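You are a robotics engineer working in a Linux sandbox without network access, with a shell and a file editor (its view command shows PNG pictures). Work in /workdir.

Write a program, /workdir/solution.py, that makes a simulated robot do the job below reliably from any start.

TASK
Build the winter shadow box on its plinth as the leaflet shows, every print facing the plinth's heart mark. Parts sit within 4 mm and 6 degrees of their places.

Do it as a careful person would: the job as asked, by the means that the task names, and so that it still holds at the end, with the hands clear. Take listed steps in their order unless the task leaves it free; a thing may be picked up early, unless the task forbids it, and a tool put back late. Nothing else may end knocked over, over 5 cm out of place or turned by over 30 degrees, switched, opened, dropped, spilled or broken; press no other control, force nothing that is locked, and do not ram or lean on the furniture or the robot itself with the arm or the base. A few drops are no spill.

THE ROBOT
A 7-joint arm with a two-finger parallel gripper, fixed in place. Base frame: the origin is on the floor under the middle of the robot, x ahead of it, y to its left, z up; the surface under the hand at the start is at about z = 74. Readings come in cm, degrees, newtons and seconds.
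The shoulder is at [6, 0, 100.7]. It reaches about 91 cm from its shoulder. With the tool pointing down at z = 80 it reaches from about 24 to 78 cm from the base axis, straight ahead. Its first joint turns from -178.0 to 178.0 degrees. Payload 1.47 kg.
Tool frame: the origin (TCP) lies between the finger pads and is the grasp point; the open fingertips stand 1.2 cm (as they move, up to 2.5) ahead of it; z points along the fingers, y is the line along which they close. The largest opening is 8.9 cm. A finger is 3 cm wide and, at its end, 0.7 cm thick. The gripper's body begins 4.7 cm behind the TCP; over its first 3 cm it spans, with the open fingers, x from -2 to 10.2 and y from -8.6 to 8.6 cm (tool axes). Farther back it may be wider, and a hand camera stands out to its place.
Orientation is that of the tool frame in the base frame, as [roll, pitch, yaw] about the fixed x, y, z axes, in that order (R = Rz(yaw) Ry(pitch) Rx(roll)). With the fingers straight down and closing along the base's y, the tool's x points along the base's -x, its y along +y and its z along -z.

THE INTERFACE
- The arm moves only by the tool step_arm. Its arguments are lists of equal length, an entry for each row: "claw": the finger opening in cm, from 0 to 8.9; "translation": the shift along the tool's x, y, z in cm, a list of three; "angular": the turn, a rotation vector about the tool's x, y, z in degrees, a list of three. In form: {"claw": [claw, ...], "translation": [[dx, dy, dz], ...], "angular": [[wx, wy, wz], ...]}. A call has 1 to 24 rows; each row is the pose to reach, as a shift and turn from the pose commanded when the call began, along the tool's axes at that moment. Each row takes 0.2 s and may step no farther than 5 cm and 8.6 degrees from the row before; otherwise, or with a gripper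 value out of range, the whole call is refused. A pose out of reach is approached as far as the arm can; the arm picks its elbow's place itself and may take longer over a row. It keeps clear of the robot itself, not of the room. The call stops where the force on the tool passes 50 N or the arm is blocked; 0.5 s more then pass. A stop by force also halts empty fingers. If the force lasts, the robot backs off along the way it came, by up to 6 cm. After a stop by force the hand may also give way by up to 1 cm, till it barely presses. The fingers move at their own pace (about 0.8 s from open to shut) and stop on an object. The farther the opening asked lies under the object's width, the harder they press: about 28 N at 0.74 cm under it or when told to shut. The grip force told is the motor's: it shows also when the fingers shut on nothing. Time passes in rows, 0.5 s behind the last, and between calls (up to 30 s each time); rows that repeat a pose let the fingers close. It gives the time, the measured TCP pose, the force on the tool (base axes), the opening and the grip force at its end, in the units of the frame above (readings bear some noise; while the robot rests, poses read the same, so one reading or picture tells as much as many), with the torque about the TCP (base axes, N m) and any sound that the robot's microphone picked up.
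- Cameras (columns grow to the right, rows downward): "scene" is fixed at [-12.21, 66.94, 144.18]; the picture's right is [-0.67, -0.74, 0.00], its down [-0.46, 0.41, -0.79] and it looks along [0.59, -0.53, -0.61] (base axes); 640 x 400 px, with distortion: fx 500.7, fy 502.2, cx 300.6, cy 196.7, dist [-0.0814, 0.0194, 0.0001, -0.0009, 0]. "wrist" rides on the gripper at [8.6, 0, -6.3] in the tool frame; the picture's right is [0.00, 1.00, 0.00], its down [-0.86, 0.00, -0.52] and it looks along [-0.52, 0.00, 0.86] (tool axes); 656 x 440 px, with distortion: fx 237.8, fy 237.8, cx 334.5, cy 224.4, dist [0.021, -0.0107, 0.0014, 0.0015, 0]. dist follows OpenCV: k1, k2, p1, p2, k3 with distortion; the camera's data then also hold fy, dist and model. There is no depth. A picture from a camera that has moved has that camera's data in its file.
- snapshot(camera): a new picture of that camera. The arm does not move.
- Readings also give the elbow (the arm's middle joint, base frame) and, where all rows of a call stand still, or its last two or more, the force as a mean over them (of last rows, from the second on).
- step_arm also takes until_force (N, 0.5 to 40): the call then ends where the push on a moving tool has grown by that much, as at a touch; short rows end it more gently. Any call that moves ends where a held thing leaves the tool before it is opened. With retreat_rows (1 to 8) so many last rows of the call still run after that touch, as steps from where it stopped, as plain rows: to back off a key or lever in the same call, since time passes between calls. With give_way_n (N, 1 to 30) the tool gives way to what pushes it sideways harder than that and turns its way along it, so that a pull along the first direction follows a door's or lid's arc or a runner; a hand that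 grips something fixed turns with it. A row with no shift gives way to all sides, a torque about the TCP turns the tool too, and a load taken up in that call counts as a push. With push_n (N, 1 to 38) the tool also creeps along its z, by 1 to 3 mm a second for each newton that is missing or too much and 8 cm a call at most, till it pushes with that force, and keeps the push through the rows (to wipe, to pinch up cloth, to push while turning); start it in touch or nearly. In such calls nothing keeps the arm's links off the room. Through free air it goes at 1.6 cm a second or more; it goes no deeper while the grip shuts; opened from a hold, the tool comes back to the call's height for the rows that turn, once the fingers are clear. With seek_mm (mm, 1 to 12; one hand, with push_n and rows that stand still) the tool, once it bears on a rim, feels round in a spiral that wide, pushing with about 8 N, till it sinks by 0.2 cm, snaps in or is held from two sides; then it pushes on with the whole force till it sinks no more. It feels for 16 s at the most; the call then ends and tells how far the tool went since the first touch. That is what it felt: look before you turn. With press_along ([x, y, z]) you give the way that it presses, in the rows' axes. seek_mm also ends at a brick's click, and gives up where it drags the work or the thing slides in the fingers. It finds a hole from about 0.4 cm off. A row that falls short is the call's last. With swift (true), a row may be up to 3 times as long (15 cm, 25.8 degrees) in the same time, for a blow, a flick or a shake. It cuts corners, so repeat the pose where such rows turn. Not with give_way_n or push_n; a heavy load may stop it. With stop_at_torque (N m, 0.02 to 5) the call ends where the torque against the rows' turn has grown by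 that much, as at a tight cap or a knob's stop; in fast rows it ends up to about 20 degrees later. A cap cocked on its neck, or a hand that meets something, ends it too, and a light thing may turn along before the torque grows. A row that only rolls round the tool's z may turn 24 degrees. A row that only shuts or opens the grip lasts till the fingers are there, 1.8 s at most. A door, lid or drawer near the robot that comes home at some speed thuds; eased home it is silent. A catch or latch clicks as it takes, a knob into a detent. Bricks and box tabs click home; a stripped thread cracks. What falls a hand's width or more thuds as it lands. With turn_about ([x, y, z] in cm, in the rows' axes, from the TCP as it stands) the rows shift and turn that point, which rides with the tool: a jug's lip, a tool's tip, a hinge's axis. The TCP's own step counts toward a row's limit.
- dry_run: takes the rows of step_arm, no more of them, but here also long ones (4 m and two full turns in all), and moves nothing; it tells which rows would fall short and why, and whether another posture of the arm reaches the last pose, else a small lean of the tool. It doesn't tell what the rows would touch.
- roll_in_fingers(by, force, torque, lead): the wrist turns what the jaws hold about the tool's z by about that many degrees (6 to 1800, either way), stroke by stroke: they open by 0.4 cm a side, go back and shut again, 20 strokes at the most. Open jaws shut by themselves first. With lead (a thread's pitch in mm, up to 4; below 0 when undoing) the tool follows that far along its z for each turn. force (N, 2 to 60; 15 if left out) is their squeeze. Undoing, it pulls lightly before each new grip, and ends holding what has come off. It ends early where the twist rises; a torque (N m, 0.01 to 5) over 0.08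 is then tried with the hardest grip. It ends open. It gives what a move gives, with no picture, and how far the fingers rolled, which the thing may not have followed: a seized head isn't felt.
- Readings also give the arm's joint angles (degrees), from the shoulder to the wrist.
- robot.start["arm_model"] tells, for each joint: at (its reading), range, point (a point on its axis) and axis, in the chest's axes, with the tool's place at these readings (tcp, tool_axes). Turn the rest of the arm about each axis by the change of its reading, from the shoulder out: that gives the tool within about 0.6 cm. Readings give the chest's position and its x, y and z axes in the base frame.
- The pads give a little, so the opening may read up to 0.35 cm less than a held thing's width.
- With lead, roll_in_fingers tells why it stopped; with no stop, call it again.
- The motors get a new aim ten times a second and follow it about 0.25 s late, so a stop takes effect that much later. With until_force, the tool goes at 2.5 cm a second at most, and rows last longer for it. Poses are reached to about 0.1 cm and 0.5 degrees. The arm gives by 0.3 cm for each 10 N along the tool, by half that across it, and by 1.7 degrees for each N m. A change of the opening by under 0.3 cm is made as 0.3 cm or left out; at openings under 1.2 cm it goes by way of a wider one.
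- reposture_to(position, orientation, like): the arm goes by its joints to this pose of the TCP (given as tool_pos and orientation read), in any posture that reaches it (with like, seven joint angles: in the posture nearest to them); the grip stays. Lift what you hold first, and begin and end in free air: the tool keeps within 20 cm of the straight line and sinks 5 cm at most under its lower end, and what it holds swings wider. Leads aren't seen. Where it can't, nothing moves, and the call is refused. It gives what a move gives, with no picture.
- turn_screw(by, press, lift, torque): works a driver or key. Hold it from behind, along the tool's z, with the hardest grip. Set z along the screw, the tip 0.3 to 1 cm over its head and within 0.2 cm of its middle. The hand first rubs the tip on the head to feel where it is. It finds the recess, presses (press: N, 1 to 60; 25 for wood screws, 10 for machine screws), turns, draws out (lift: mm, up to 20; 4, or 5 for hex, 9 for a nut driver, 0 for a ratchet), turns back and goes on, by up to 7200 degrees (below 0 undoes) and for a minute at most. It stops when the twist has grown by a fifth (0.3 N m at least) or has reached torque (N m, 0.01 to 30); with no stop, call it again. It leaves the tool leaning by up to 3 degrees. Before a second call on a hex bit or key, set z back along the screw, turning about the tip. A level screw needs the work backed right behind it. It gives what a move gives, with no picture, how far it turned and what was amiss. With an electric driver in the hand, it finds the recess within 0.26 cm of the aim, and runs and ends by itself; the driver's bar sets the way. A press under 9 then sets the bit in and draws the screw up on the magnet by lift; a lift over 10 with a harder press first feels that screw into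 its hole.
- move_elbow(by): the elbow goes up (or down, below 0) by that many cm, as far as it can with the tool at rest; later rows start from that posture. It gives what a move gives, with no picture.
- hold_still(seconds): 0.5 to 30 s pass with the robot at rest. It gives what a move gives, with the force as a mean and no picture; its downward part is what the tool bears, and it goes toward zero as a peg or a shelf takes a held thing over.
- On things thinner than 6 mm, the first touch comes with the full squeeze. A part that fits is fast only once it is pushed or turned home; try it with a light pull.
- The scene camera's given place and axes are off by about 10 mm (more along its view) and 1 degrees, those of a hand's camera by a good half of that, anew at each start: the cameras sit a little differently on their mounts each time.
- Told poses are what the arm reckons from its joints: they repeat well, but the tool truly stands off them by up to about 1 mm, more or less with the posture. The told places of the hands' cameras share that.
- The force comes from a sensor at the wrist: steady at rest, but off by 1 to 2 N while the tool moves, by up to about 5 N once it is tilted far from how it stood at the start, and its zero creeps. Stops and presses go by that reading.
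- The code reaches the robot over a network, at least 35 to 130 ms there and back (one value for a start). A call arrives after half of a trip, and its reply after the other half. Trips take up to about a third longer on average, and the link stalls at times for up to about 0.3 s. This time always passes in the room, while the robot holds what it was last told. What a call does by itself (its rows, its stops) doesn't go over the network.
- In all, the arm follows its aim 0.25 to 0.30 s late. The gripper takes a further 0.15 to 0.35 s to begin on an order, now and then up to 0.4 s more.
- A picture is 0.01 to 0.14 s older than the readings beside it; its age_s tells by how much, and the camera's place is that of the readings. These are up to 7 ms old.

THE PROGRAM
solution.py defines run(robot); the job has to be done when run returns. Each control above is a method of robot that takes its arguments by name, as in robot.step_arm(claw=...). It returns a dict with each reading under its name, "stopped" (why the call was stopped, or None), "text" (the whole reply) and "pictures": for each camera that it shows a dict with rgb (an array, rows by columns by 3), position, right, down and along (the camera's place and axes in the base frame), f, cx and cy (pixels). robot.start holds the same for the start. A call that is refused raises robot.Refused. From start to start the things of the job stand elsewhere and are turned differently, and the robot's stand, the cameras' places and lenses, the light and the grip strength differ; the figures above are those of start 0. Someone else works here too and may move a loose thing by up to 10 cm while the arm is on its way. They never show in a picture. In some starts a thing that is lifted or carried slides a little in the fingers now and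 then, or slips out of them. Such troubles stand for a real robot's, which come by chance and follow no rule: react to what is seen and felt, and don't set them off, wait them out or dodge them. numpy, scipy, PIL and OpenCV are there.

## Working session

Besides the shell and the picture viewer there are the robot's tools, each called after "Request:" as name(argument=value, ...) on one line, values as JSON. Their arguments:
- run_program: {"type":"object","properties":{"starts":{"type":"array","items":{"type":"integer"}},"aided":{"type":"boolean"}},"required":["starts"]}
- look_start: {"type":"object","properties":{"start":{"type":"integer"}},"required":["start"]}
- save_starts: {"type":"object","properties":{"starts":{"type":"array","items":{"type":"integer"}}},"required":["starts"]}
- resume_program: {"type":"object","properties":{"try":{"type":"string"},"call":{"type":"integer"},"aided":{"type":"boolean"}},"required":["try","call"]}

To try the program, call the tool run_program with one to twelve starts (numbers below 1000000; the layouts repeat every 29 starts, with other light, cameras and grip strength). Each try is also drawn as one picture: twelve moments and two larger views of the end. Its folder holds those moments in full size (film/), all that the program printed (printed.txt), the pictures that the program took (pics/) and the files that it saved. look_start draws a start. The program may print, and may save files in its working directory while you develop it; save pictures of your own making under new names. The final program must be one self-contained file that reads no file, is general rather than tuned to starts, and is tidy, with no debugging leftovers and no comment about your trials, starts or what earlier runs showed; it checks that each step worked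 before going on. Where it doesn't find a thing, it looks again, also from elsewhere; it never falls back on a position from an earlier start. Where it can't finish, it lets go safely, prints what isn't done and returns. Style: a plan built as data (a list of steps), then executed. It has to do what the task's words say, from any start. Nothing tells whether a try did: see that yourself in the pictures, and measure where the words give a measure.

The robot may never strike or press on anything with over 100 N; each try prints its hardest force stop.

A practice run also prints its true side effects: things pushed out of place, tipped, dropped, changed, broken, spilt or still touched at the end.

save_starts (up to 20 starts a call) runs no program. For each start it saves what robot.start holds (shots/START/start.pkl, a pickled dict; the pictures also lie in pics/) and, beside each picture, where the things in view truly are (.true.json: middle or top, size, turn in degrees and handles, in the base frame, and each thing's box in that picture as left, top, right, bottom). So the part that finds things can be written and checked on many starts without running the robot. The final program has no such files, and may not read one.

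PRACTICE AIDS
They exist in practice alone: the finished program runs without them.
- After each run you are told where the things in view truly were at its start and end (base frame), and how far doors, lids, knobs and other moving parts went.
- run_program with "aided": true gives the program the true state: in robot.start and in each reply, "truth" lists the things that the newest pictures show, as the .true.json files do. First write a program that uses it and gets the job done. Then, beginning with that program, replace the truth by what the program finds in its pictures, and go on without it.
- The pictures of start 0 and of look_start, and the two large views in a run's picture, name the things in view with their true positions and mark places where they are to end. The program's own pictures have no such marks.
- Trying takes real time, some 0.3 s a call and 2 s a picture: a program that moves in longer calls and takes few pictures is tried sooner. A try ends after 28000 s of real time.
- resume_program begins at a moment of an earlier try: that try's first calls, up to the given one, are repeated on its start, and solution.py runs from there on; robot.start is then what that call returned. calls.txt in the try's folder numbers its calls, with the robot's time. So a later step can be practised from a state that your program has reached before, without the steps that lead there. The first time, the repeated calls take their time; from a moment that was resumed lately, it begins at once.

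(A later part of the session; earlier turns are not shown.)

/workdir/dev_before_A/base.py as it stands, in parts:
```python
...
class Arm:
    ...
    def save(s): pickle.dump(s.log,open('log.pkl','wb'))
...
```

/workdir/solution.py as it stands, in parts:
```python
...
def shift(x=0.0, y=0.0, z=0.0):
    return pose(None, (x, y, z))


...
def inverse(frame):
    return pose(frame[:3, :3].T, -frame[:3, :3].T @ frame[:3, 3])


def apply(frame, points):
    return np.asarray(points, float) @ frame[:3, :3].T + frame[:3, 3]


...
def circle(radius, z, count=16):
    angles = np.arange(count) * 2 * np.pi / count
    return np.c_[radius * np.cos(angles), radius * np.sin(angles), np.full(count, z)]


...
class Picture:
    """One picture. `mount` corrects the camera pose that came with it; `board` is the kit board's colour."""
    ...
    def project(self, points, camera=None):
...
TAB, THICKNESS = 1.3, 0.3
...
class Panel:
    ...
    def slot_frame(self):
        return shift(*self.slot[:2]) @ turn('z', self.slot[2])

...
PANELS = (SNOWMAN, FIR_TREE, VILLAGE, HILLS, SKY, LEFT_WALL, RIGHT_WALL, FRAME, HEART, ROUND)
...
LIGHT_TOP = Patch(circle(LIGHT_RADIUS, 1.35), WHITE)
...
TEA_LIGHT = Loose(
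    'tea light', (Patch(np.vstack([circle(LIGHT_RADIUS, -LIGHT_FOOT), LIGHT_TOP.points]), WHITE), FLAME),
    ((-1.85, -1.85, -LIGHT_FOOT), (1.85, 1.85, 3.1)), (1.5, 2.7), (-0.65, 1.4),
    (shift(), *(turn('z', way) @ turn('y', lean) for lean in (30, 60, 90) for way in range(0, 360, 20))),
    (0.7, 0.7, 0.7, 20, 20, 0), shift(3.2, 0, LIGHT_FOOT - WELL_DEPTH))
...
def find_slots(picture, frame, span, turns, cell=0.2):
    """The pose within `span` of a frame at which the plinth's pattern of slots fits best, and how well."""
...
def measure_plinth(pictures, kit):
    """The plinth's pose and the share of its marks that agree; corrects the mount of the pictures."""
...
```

Request:
run_program(starts=[1000,1001,1002,1003,1004,1005,1006,1007,1008,1009,1010,1011])

```text
start 1000: the program ran to its end; ended at 762 s after 375 calls; force stops 0; side effects: none; picture: runs/038_start1000/film.png
truly, at the start (base frame, cm): night sky panel middle [61.7, 36.5, 80.5], turned -90.0 degrees; snowy hills panel middle [53.2, 36.5, 78.9], turned -90.0 degrees; village panel middle [48.7, 36.5, 78.7], turned -90.0 degrees; fir tree middle [43.2, 40.5, 78.2], turned -90.0 degrees; snowman middle [43.2, 32.5, 78.0], turned -90.0 degrees; side wall middle [56.7, -2.5, 80.5], turned -90.0 degrees; side wall middle [61.7, -2.5, 80.5], turned -90.0 degrees; window frame middle [57.5, 36.5, 80.5], turned -90.0 degrees; heart topper middle [37.7, 40.5, 77.8], turned -90.0 degrees; round topper middle [37.7, 32.5, 77.8], turned -90.0 degrees; battery tea light middle [35.1, 26.1, 77.3], turned -162.0 degrees; shadow box lid middle [41.5, -9.3, 76.4], turned -140.0 degrees; slotted plinth middle [46.2, 17.0, 76.0], turned -90.0 degrees; shadow box kit board middle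 [49.2, 17.0, 75.3], turned -90.0 degrees
truly, at the end (base frame, cm): snowman middle [42.8, 13.6, 78.4], turned -90.0 degrees; side wall middle [46.2, 23.8, 80.9], turned -180.0 degrees; side wall middle [46.2, 10.3, 80.9], turned -180.0 degrees; window frame middle [40.6, 17.0, 80.9], turned -90.0 degrees; heart topper middle [46.4, 19.5, 89.1], turned -90.0 degrees; round topper middle [46.3, 14.8, 89.1], turned -90.0 degrees; shadow box lid middle [46.4, 17.2, 86.6], turned -90.0 degrees; slotted plinth middle [46.2, 17.0, 76.0], turned -90.0 degrees; shadow box kit board middle [49.2, 17.0, 75.3], turned -90.0 degrees
The shadow box is built.

start 1001: the program ran to its end; ended at 904 s after 441 calls; force stops 0; side effects: none; picture: runs/038_start1001/film.png
truly, at the start (base frame, cm): night sky panel middle [51.7, 41.5, 80.5], turned -90.0 degrees; snowy hills panel middle [43.2, 41.5, 78.9], turned -90.0 degrees; village panel middle [38.7, 41.5, 78.7], turned -90.0 degrees; fir tree middle [33.2, 45.5, 78.2], turned -90.0 degrees; snowman middle [33.2, 37.5, 78.0], turned -90.0 degrees; side wall middle [46.7, 2.5, 80.5], turned -90.0 degrees; side wall middle [51.7, 2.5, 80.5], turned -90.0 degrees; window frame middle [47.5, 41.5, 80.5], turned -90.0 degrees; heart topper middle [27.7, 45.5, 77.8], turned -90.0 degrees; round topper middle [27.7, 37.5, 77.8], turned -90.0 degrees; battery tea light middle [58.7, 15.3, 75.8], turned 90.0 degrees; shadow box lid middle [29.7, 4.2, 76.4], turned -162.0 degrees; slotted plinth middle [36.2, 22.0, 76.0], turned -90.0 degrees; shadow box kit board middle [39.2, 22.0, 75.3], turned -90.0 degrees; shadow box leaflet middle [73.0, 25.2, 87.3], turned -91.0 degrees
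truly, at the end (base frame, cm): side wall middle [36.1, 28.8, 80.9], turned 180.0 degrees; side wall middle [36.2, 15.3, 80.9], turned -180.0 degrees; window frame middle [30.6, 22.0, 80.9], turned -90.0 degrees; heart topper middle [36.3, 24.5, 89.1], turned -90.0 degrees; round topper middle [36.2, 19.7, 89.1], turned -90.0 degrees; shadow box lid middle [36.2, 22.1, 86.5], turned -90.0 degrees; slotted plinth middle [36.1, 22.0, 76.0], turned -90.0 degrees; shadow box kit board middle [39.2, 22.0, 75.3], turned -90.0 degrees
The shadow box is built.

start 1002: the program ran to its end; ended at 752 s after 373 calls; force stops 0; side effects: none; picture: runs/038_start1002/film.png
truly, at the start (base frame, cm): night sky panel middle [51.7, 41.5, 80.5], turned -90.0 degrees; snowy hills panel middle [43.2, 41.5, 78.9], turned -90.0 degrees; village panel middle [38.7, 41.5, 78.7], turned -90.0 degrees; fir tree middle [33.2, 45.5, 78.2], turned -90.0 degrees; snowman middle [33.2, 37.5, 78.0], turned -90.0 degrees; side wall middle [46.7, 2.5, 80.5], turned -90.0 degrees; side wall middle [51.7, 2.5, 80.5], turned -90.0 degrees; window frame middle [47.5, 41.5, 80.5], turned -90.0 degrees; heart topper middle [27.7, 45.5, 77.8], turned -90.0 degrees; round topper middle [27.7, 37.5, 77.8], turned -90.0 degrees; battery tea light middle [24.4, 22.4, 77.3], turned 60.0 degrees; shadow box lid middle [30.2, -1.8, 76.4], turned 77.0 degrees; slotted plinth middle [36.2, 22.0, 76.0], turned -90.0 degrees; shadow box kit board middle [39.2, 22.0, 75.3], turned -90.0 degrees
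truly, at the end (base frame, cm): snowman middle [32.8, 18.6, 78.4], turned -90.0 degrees; side wall middle [36.3, 28.8, 80.9], turned -180.0 degrees; side wall middle [36.2, 15.3, 80.9], turned -180.0 degrees; window frame middle [30.6, 22.1, 80.9], turned -90.0 degrees; heart topper middle [36.3, 24.6, 89.1], turned -91.0 degrees; round topper middle [36.3, 19.7, 89.1], turned -90.0 degrees; shadow box lid middle [36.3, 22.2, 86.5], turned 90.0 degrees; slotted plinth middle [36.2, 22.0, 76.0], turned -90.0 degrees; shadow box kit board middle [39.2, 22.0, 75.3], turned -90.0 degrees; shadow box leaflet middle [69.0, 21.4, 87.3], turned -93.0 degrees
The shadow box is built.

start 1003: the program ran to its end; ended at 824 s after 422 calls; force stops 0; side effects: none; picture: runs/038_start1003/film.png
truly, at the start (base frame, cm): night sky panel middle [51.7, 46.5, 80.5], turned -90.0 degrees; snowy hills panel middle [43.2, 46.5, 78.9], turned -90.0 degrees; village panel middle [38.7, 46.5, 78.7], turned -90.0 degrees; fir tree middle [33.2, 50.5, 78.2], turned -90.0 degrees; snowman middle [33.2, 42.5, 78.0], turned -90.0 degrees; side wall middle [46.7, 7.5, 80.5], turned -90.0 degrees; side wall middle [51.7, 7.5, 80.5], turned -90.0 degrees; window frame middle [47.5, 46.5, 80.5], turned -90.0 degrees; heart topper middle [27.7, 50.5, 77.8], turned -90.0 degrees; round topper middle [27.7, 42.5, 77.8], turned -90.0 degrees; battery tea light middle [48.1, 17.6, 77.3], turned 157.0 degrees; shadow box lid middle [29.4, 5.4, 76.4], turned 170.0 degrees; slotted plinth middle [36.2, 27.0, 76.0], turned -90.0 degrees; shadow box kit board middle [39.2, 27.0, 75.3], turned -90.0 degrees
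truly, at the end (base frame, cm): snowman middle [32.8, 23.7, 78.4], turned -90.0 degrees; side wall middle [36.2, 33.8, 80.9], turned 180.0 degrees; side wall middle [36.2, 20.3, 80.9], turned 180.0 degrees; window frame middle [30.6, 27.0, 80.9], turned -90.0 degrees; heart topper middle [36.4, 29.5, 89.1], turned -91.0 degrees; round topper middle [36.4, 24.7, 89.1], turned -90.0 degrees; shadow box lid middle [36.4, 27.0, 86.5], turned -90.0 degrees; slotted plinth middle [36.2, 27.0, 76.0], turned -90.0 degrees; shadow box kit board middle [39.2, 27.0, 75.3], turned -90.0 degrees; shadow box leaflet middle [69.2, 23.9, 87.3], turned -91.0 degrees
The shadow box is built.

start 1004: the program ran to its end; ended at 853 s after 444 calls; force stops 0; side effects: none; picture: runs/038_start1004/film.png
truly, at the start (base frame, cm): night sky panel middle [51.7, 41.5, 80.5], turned -90.0 degrees; snowy hills panel middle [43.2, 41.5, 78.9], turned -90.0 degrees; village panel middle [38.7, 41.5, 78.7], turned -90.0 degrees; fir tree middle [33.2, 45.5, 78.2], turned -90.0 degrees; snowman middle [33.2, 37.5, 78.0], turned -90.0 degrees; side wall middle [46.7, 2.5, 80.5], turned -90.0 degrees; side wall middle [51.7, 2.5, 80.5], turned -90.0 degrees; window frame middle [47.5, 41.5, 80.5], turned -90.0 degrees; heart topper middle [27.7, 45.5, 77.8], turned -90.0 degrees; round topper middle [27.7, 37.5, 77.8], turned -90.0 degrees; battery tea light middle [59.0, 22.7, 75.8], turned -90.0 degrees; shadow box lid middle [28.9, 2.9, 76.4], turned -66.0 degrees; slotted plinth middle [36.2, 22.0, 76.0], turned -90.0 degrees; shadow box kit board middle [39.2, 22.0, 75.3], turned -90.0 degrees; folded teal t-shirt middle [58.2, -18.4, 77.0], turned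 -89.0 degrees; folded teal t-shirt middle [58.8, -17.8, 75.0], turned -91.0 degrees
truly, at the end (base frame, cm): side wall middle [36.2, 28.8, 80.9], turned 180.0 degrees; side wall middle [36.2, 15.3, 80.9], turned -180.0 degrees; window frame middle [30.6, 22.1, 80.9], turned -90.0 degrees; heart topper middle [36.3, 24.5, 89.1], turned -90.0 degrees; round topper middle [36.3, 19.7, 89.1], turned -90.0 degrees; shadow box lid middle [36.3, 22.1, 86.5], turned -90.0 degrees; slotted plinth middle [36.2, 22.0, 76.0], turned -90.0 degrees; shadow box kit board middle [39.2, 22.0, 75.3], turned -90.0 degrees
The shadow box is built.

start 1005: the program ran to its end; ended at 782 s after 407 calls; force stops 0; side effects: none; picture: runs/038_start1005/film.png
truly, at the start (base frame, cm): night sky panel middle [51.7, 41.5, 80.5], turned -90.0 degrees; snowy hills panel middle [43.2, 41.5, 78.9], turned -90.0 degrees; village panel middle [38.7, 41.5, 78.7], turned -90.0 degrees; fir tree middle [33.2, 45.5, 78.2], turned -90.0 degrees; snowman middle [33.2, 37.5, 78.0], turned -90.0 degrees; side wall middle [46.7, 2.5, 80.5], turned -90.0 degrees; side wall middle [51.7, 2.5, 80.5], turned -90.0 degrees; window frame middle [47.5, 41.5, 80.5], turned -90.0 degrees; heart topper middle [27.7, 45.5, 77.8], turned -90.0 degrees; round topper middle [27.7, 37.5, 77.8], turned -90.0 degrees; battery tea light middle [50.1, 26.6, 77.3], turned 66.0 degrees; shadow box lid middle [28.9, 3.2, 76.4], turned 12.0 degrees; slotted plinth middle [36.2, 22.0, 76.0], turned -90.0 degrees; shadow box kit board middle [39.2, 22.0, 75.3], turned -90.0 degrees
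truly, at the end (base frame, cm): side wall middle [36.2, 15.3, 80.9], turned 180.0 degrees; window frame middle [30.6, 22.0, 80.9], turned -90.0 degrees; heart topper middle [36.2, 24.5, 89.1], turned -90.0 degrees; round topper middle [36.2, 19.7, 89.1], turned -90.0 degrees; shadow box lid middle [36.2, 22.1, 86.5], turned 90.0 degrees; slotted plinth middle [36.2, 22.0, 76.0], turned -90.0 degrees; shadow box kit board middle [39.2, 22.0, 75.3], turned -90.0 degrees
set the tea light in its well: the tea light slipped out
The shadow box is built.

start 1006: the program ran to its end; ended at 797 s after 404 calls; force stops 0; side effects: none; picture: runs/038_start1006/film.png
truly, at the start (base frame, cm): night sky panel middle [56.7, 46.5, 80.5], turned -90.0 degrees; snowy hills panel middle [48.2, 46.5, 78.9], turned -90.0 degrees; village panel middle [43.7, 46.5, 78.7], turned -90.0 degrees; fir tree middle [38.2, 50.5, 78.2], turned -90.0 degrees; snowman middle [38.2, 42.5, 78.0], turned -90.0 degrees; side wall middle [51.7, 7.5, 80.5], turned -90.0 degrees; side wall middle [56.7, 7.5, 80.5], turned -90.0 degrees; window frame middle [52.5, 46.5, 80.5], turned -90.0 degrees; heart topper middle [32.7, 50.5, 77.8], turned -90.0 degrees; round topper middle [32.7, 42.5, 77.8], turned -90.0 degrees; battery tea light middle [60.7, 17.2, 76.8], turned -53.0 degrees; shadow box lid middle [38.2, 7.5, 76.4], turned -90.0 degrees; slotted plinth middle [41.2, 27.0, 76.0], turned -90.0 degrees; folded teal t-shirt middle [63.2, -13.4, 77.0], turned -89.0 degrees; folded teal t-shirt middle [63.8, -12.8, 75.0], turned -91.0 degrees; shadow box kit board middle [44.2, 27.0, 75.3], turned -90.0 degrees
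truly, at the end (base frame, cm): side wall middle [41.1, 33.8, 80.9], turned 180.0 degrees; window frame middle [35.5, 27.0, 80.9], turned -90.0 degrees; heart topper middle [41.2, 29.5, 89.1], turned -90.0 degrees; round topper middle [41.2, 24.7, 89.1], turned -90.0 degrees; shadow box lid middle [41.2, 27.1, 86.5], turned -90.0 degrees; slotted plinth middle [41.1, 27.0, 76.0], turned -90.0 degrees; shadow box kit board middle [44.2, 27.0, 75.3], turned -90.0 degrees; shadow box leaflet middle [75.5, 29.3, 87.3], turned -93.0 degrees
The shadow box is built.

start 1007: the program ran to its end; ended at 786 s after 379 calls; force stops 0; side effects: none; picture: runs/038_start1007/film.png
truly, at the start (base frame, cm): night sky panel middle [61.7, 41.5, 80.5], turned -90.0 degrees; snowy hills panel middle [53.2, 41.5, 78.9], turned -90.0 degrees; village panel middle [48.7, 41.5, 78.7], turned -90.0 degrees; fir tree middle [43.2, 45.5, 78.2], turned -90.0 degrees; snowman middle [43.2, 37.5, 78.0], turned -90.0 degrees; side wall middle [56.7, 2.5, 80.5], turned -90.0 degrees; side wall middle [61.7, 2.5, 80.5], turned -90.0 degrees; window frame middle [57.5, 41.5, 80.5], turned -90.0 degrees; heart topper middle [37.7, 45.5, 77.8], turned -90.0 degrees; round topper middle [37.7, 37.5, 77.8], turned -90.0 degrees; battery tea light middle [34.9, 15.1, 77.3], turned -75.0 degrees; shadow box lid middle [40.6, -4.6, 76.4], turned 106.0 degrees; slotted plinth middle [46.2, 22.0, 76.0], turned -90.0 degrees; shadow box kit board middle [49.2, 22.0, 75.3], turned -90.0 degrees; folded teal t-shirt middle [68.2, -18.4, 77.0], turned -89.0 degrees; folded teal t-shirt middle [68.8, -17.8, 75.0], turned -91.0 degrees
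truly, at the end (base frame, cm): fir tree middle [42.8, 25.4, 78.6], turned -90.0 degrees; snowman middle [42.8, 18.6, 78.4], turned -90.0 degrees; side wall middle [46.2, 28.8, 80.9], turned 180.0 degrees; side wall middle [46.2, 15.3, 80.9], turned 180.0 degrees; window frame middle [40.6, 22.0, 80.9], turned -90.0 degrees; heart topper middle [46.4, 24.6, 89.1], turned -91.0 degrees; round topper middle [46.3, 19.8, 89.1], turned -90.0 degrees; shadow box lid middle [46.4, 22.2, 86.5], turned 90.0 degrees; slotted plinth middle [46.2, 22.0, 76.0], turned -90.0 degrees; shadow box kit board middle [49.2, 22.0, 75.3], turned -90.0 degrees
The shadow box is built.

start 1008: the program ran to its end; ended at 760 s after 371 calls; force stops 0; side effects: none; picture: runs/038_start1008/film.png
truly, at the start (base frame, cm): night sky panel middle [51.7, 36.5, 80.5], turned -90.0 degrees; snowy hills panel middle [43.2, 36.5, 78.9], turned -90.0 degrees; village panel middle [38.7, 36.5, 78.7], turned -90.0 degrees; fir tree middle [33.2, 40.5, 78.2], turned -90.0 degrees; snowman middle [33.2, 32.5, 78.0], turned -90.0 degrees; side wall middle [46.7, -2.5, 80.5], turned -90.0 degrees; side wall middle [51.7, -2.5, 80.5], turned -90.0 degrees; window frame middle [47.5, 36.5, 80.5], turned -90.0 degrees; heart topper middle [27.7, 40.5, 77.8], turned -90.0 degrees; round topper middle [27.7, 32.5, 77.8], turned -90.0 degrees; battery tea light middle [40.1, -7.2, 77.3], turned 64.0 degrees; shadow box lid middle [27.7, -4.9, 76.3], turned 99.0 degrees; folded teal t-shirt middle [58.2, -23.4, 77.0], turned -89.0 degrees; folded teal t-shirt middle [58.8, -22.8, 75.0], turned -91.0 degrees; slotted plinth middle [36.2, 17.0, 76.0], turned -90.0 degrees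; shadow box kit board middle [39.2, 17.0, 75.3], turned -90.0 degrees
truly, at the end (base frame, cm): side wall middle [36.1, 23.7, 80.9], turned -180.0 degrees; window frame middle [30.6, 16.9, 80.9], turned -90.0 degrees; heart topper middle [36.3, 19.4, 89.1], turned -90.0 degrees; round topper middle [36.3, 14.6, 89.1], turned -90.0 degrees; shadow box lid middle [36.3, 17.0, 86.5], turned 90.0 degrees; slotted plinth middle [36.2, 17.0, 76.0], turned -90.0 degrees; shadow box kit board middle [39.2, 17.0, 75.3], turned -90.0 degrees
The shadow box is built.

start 1009: the program ran to its end; ended at 784 s after 403 calls; force stops 0; side effects: none; picture: runs/038_start1009/film.png
truly, at the start (base frame, cm): night sky panel middle [51.7, 36.5, 80.5], turned -90.0 degrees; snowy hills panel middle [43.2, 36.5, 78.9], turned -90.0 degrees; village panel middle [38.7, 36.5, 78.7], turned -90.0 degrees; fir tree middle [33.2, 40.5, 78.2], turned -90.0 degrees; snowman middle [33.2, 32.5, 78.0], turned -90.0 degrees; side wall middle [46.7, -2.5, 80.5], turned -90.0 degrees; side wall middle [51.7, -2.5, 80.5], turned -90.0 degrees; window frame middle [47.5, 36.5, 80.5], turned -90.0 degrees; heart topper middle [27.7, 40.5, 77.8], turned -90.0 degrees; round topper middle [27.7, 32.5, 77.8], turned -90.0 degrees; battery tea light middle [27.2, 5.6, 77.3], turned 92.0 degrees; shadow box lid middle [29.3, -8.0, 76.4], turned -103.0 degrees; shadow box kit board middle [39.2, 17.0, 75.3], turned -90.0 degrees; slotted plinth middle [36.2, 17.0, 76.0], turned -90.0 degrees; shadow box leaflet middle [66.9, 22.5, 87.3], turned -88.0 degrees; yellow t-shirt middle [61.3, 58.3, 77.7], its own corners (two of the hem, then the upper outer ends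) [[62.8, 53.5, 74.5], [56.8, 55.2, 74.6], [52.6, 58.1, 74.5], [62.6, 61.8, 74.6]], the middle of its top edge [56.8, 56.5, 79.1], 18% lying open
truly, at the end (base frame, cm): side wall middle [36.2, 23.7, 80.9], turned -180.0 degrees; side wall middle [36.2, 10.2, 80.9], turned 180.0 degrees; window frame middle [30.6, 17.0, 80.9], turned -90.0 degrees; heart topper middle [36.3, 19.4, 89.1], turned -90.0 degrees; round topper middle [36.2, 14.6, 89.1], turned -90.0 degrees; shadow box lid middle [36.3, 17.0, 86.5], turned -90.0 degrees; slotted plinth middle [36.1, 17.0, 76.0], turned -90.0 degrees; shadow box kit board middle [39.2, 17.0, 75.3], turned -90.0 degrees; shadow box leaflet middle [66.9, 22.5, 87.3], turned -88.0 degrees
put the lid on: the arm stopped: stopped in row 5: the held thing left the tool; the commanded pose is now the measured one
The shadow box is built.

start 1010: the program ran to its end; ended at 755 s after 371 calls; force stops 0; side effects: none; picture: runs/038_start1010/film.png
truly, at the start (base frame, cm): night sky panel middle [51.7, 36.5, 80.5], turned -90.0 degrees; snowy hills panel middle [43.2, 36.5, 78.9], turned -90.0 degrees; village panel middle [38.7, 36.5, 78.7], turned -90.0 degrees; fir tree middle [33.2, 40.5, 78.2], turned -90.0 degrees; snowman middle [33.2, 32.5, 78.0], turned -90.0 degrees; side wall middle [46.7, -2.5, 80.5], turned -90.0 degrees; side wall middle [51.7, -2.5, 80.5], turned -90.0 degrees; window frame middle [47.5, 36.5, 80.5], turned -90.0 degrees; heart topper middle [27.7, 40.5, 77.8], turned -90.0 degrees; round topper middle [27.7, 32.5, 77.8], turned -90.0 degrees; battery tea light middle [25.2, 17.6, 77.3], turned 156.0 degrees; shadow box lid middle [31.8, -7.3, 76.4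], turned -40.0 degrees; slotted plinth middle [36.2, 17.0, 76.0], turned -90.0 degrees; shadow box kit board middle [39.2, 17.0, 75.3], turned -90.0 degrees
truly, at the end (base frame, cm): side wall middle [36.2, 23.7, 80.9], turned 180.0 degrees; side wall middle [36.2, 10.2, 80.9], turned 180.0 degrees; window frame middle [30.6, 16.9, 80.9], turned -90.0 degrees; heart topper middle [36.4, 19.4, 89.1], turned -90.0 degrees; round topper middle [36.4, 14.5, 89.1], turned -90.0 degrees; shadow box lid middle [36.4, 16.9, 86.6], turned -90.0 degrees; slotted plinth middle [36.2, 17.0, 76.0], turned -90.0 degrees; shadow box kit board middle [39.2, 17.0, 75.3], turned -90.0 degrees; shadow box leaflet middle [66.2, 11.7, 87.3], turned -91.0 degrees
The shadow box is built.

start 1011: the program ran to its end; ended at 756 s after 369 calls; force stops 0; side effects: none; picture: runs/038_start1011/film.png
truly, at the start (base frame, cm): night sky panel middle [61.7, 46.5, 80.5], turned -90.0 degrees; snowy hills panel middle [53.2, 46.5, 78.9], turned -90.0 degrees; village panel middle [48.7, 46.5, 78.7], turned -90.0 degrees; fir tree middle [43.2, 50.5, 78.2], turned -90.0 degrees; snowman middle [43.2, 42.5, 78.0], turned -90.0 degrees; side wall middle [56.7, 7.5, 80.5], turned -90.0 degrees; side wall middle [61.7, 7.5, 80.5], turned -90.0 degrees; window frame middle [57.5, 46.5, 80.5], turned -90.0 degrees; heart topper middle [37.7, 50.5, 77.8], turned -90.0 degrees; round topper middle [37.7, 42.5, 77.8], turned -90.0 degrees; battery tea light middle [59.4, 35.3, 77.3], turned 52.0 degrees; shadow box lid middle [38.8, 7.5, 76.4], turned 18.0 degrees
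truly, at the end (base frame, cm): side wall middle [46.2, 33.8, 80.9], turned 180.0 degrees; window frame middle [40.5, 27.0, 80.9], turned -90.0 degrees; heart topper middle [46.2, 29.4, 89.1], turned -90.0 degrees; round topper middle [46.2, 24.7, 89.1], turned -90.0 degrees; shadow box lid middle [46.2, 27.1, 86.5], turned 90.0 degrees; slotted plinth middle [46.1, 27.0, 76.0], turned -90.0 degrees; shadow box kit board middle [49.2, 27.0, 75.3], turned -90.0 degrees; shadow box leaflet middle [78.3, 29.2, 87.3], turned -97.0 degrees
The shadow box is built.
```

```bash
cd /workdir; ls runs/038_start1005; ls runs/038_start1005/pics | wc -l; ls runs/038_start1005/pics | head -8;  ls runs/038_start1005/pics | tail -8; ls runs/038_start1005/film; cat runs/038_start1005/printed.txt
```

```text
calls.txt
film
film.png
pics
printed.txt
solution.py
134
000_scene.json
000_scene.png
000_wrist.json
000_wrist.png
002_wrist.json
002_wrist.png
004_wrist.json
004_wrist.png
431_wrist.json
431_wrist.png
435_wrist.json
435_wrist.png
437_wrist.json
437_wrist.png
457_wrist.json
457_wrist.png
00_0s.png
01_39s.png
02_65s.png
03_105s.png
04_132s.png
05_189s.png
06_241s.png
07_335s.png
08_418s.png
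09_582s.png
10_680s.png
11_782s.png
set the tea light in its well: the tea light slipped out
The shadow box is built.
```

View /workdir/runs/038_start1005/film.png

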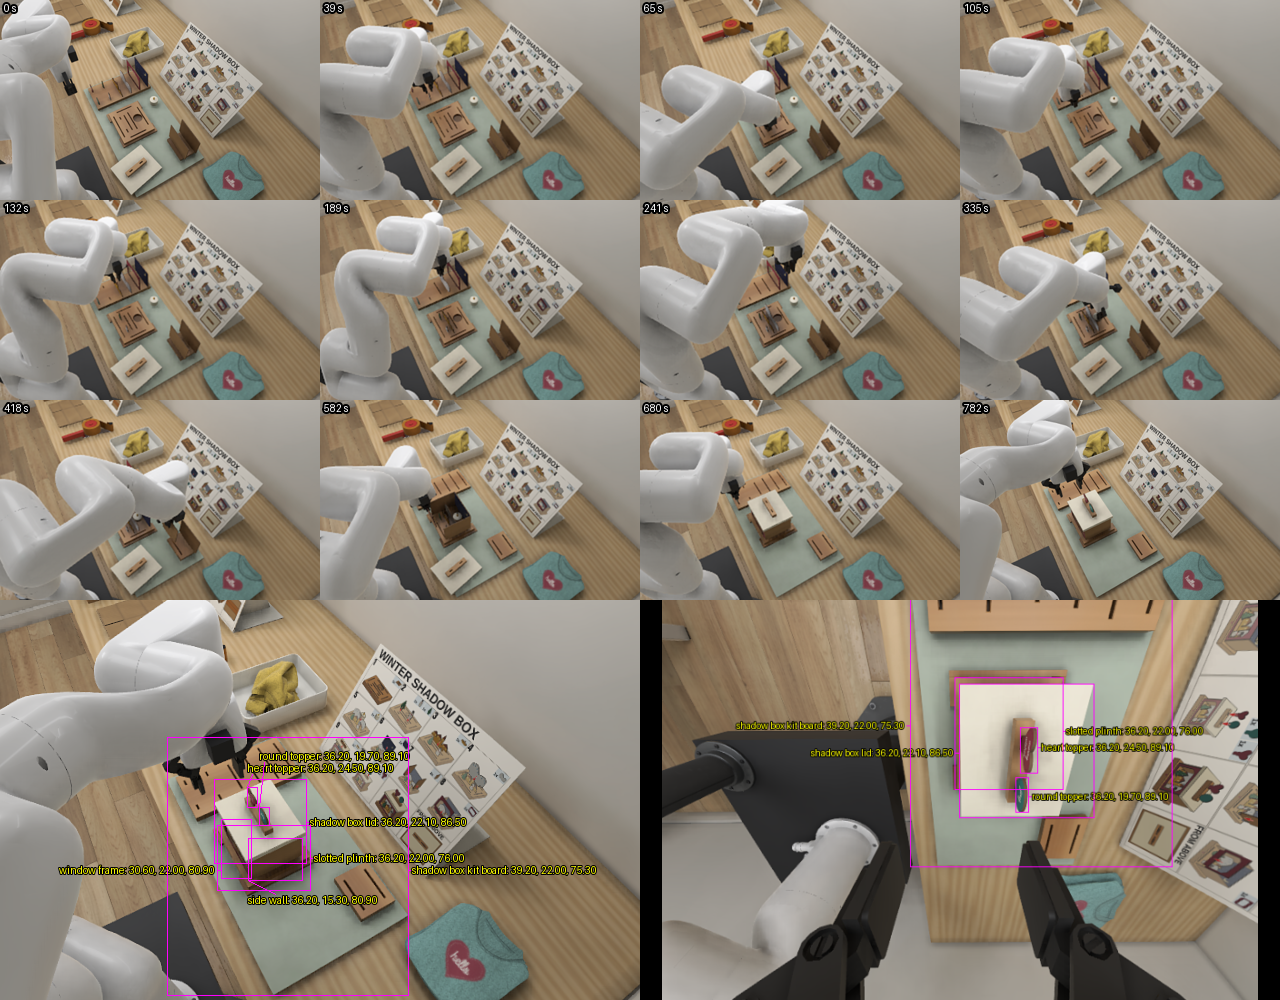

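```bash
cd /workdir && cp solution.py final_c57541c1.py && cat > dev/verify.py <<'EOF'
import sys,glob,json,os
sys.path.insert(0,'/workdir')
exec(open('/workdir/final_c57541c1.py').read())
from PIL import Image
def load(f,mount):
    d=json.load(open(f[:-4]+'.json'));d=d.get('camera',d) if isinstance(d.get('camera'),dict) else d
    d['rgb']=np.array(Image.open(f).convert('RGB'));return Picture(d,mount)
run_=sys.argv[1];tiles=[]
for R in sorted(glob.glob(f'/workdir/runs/{run_}_start*')):
    fs=sorted(glob.glob(R+'/pics/*_wrist.png'),key=lambda f:int(os.path.basename(f).split('_')[0]))[1:]
    P=[load(f,np.eye(4)) for f in fs]
    kit,_=find_slots(P[0],shift(40,22,77),35,range(0,360,4));kit,share=measure_plinth(P[1:11],kit)
    for p in P:p.mount=P[1].mount
    eye=[apply(inverse(kit),p.told[:3,3]) for p in P]
    # the last survey views from the front and from the left, before the lid is picked up
    def last(x,y): return [i for i,e in enumerate(eye) if np.hypot(e[0]-x,e[1]-y)<4.5 and 26.5<e[2]<30.5]
    first_top=[i for i,e in enumerate(eye) if np.hypot(e[0]+6,e[1]-8.6)<1 and 22<e[2]<26][-1]
    ids=[[i for i in last(*w) if i<first_top][-1] for w in ((-8,2),(12,14))]
    row=[]
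    for i in ids:
        p=P[i];S=3;im=cv2.resize(p.rgb,None,fx=S,fy=S,interpolation=cv2.INTER_CUBIC).clip(0,255);im=(255*(im/255)**0.7).astype(np.uint8)
        def dots(pts,c):
            for q in p.project(pts): cv2.circle(im,tuple(np.rint((q+.5)*S-.5).astype(int).tolist()),2,c,-1)
        for pan,c in zip(PANELS[:8],[(0,255,255),(0,255,0),(255,255,0),(255,0,255),(80,160,255),(255,128,0),(255,128,0),(255,0,0)]):
            dots(apply(kit@pan.slot_frame@shift(z=-TAB),[(0,y,z) for y,z in pan.outline if z>3.5]),c)
        dots(apply(kit@TEA_LIGHT.seat,LIGHT_TOP.points),(0,0,255))
        c=((p.project(apply(kit,(0,0,5.5)))+.5)*S).astype(int);im=cv2.copyMakeBorder(im,300,300,300,300,0)
        t=cv2.resize(im[c[1]+300-270:c[1]+300+270,c[0]+300-270:c[0]+300+270],(400,400),interpolation=cv2.INTER_AREA)
        cv2.putText(t,R.split('start')[1],(5,22),0,0.7,(255,255,255),2);row.append(t)
    tiles.append(np.hstack(row))
for k in range(0,len(tiles),6):
    T=tiles[k:k+6];T+=[np.zeros_like(T[0])]*(6-len(T))
    Image.fromarray(np.vstack([np.hstack(T[j:j+2]) for j in (0,2,4)])).save(f'/workdir/v/verify_{run_}_{k//6}.png')
EOF
python3 dev/verify.py 038 && ls v | grep verify
```

```text
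verify_038_0.png
verify_038_1.png
```

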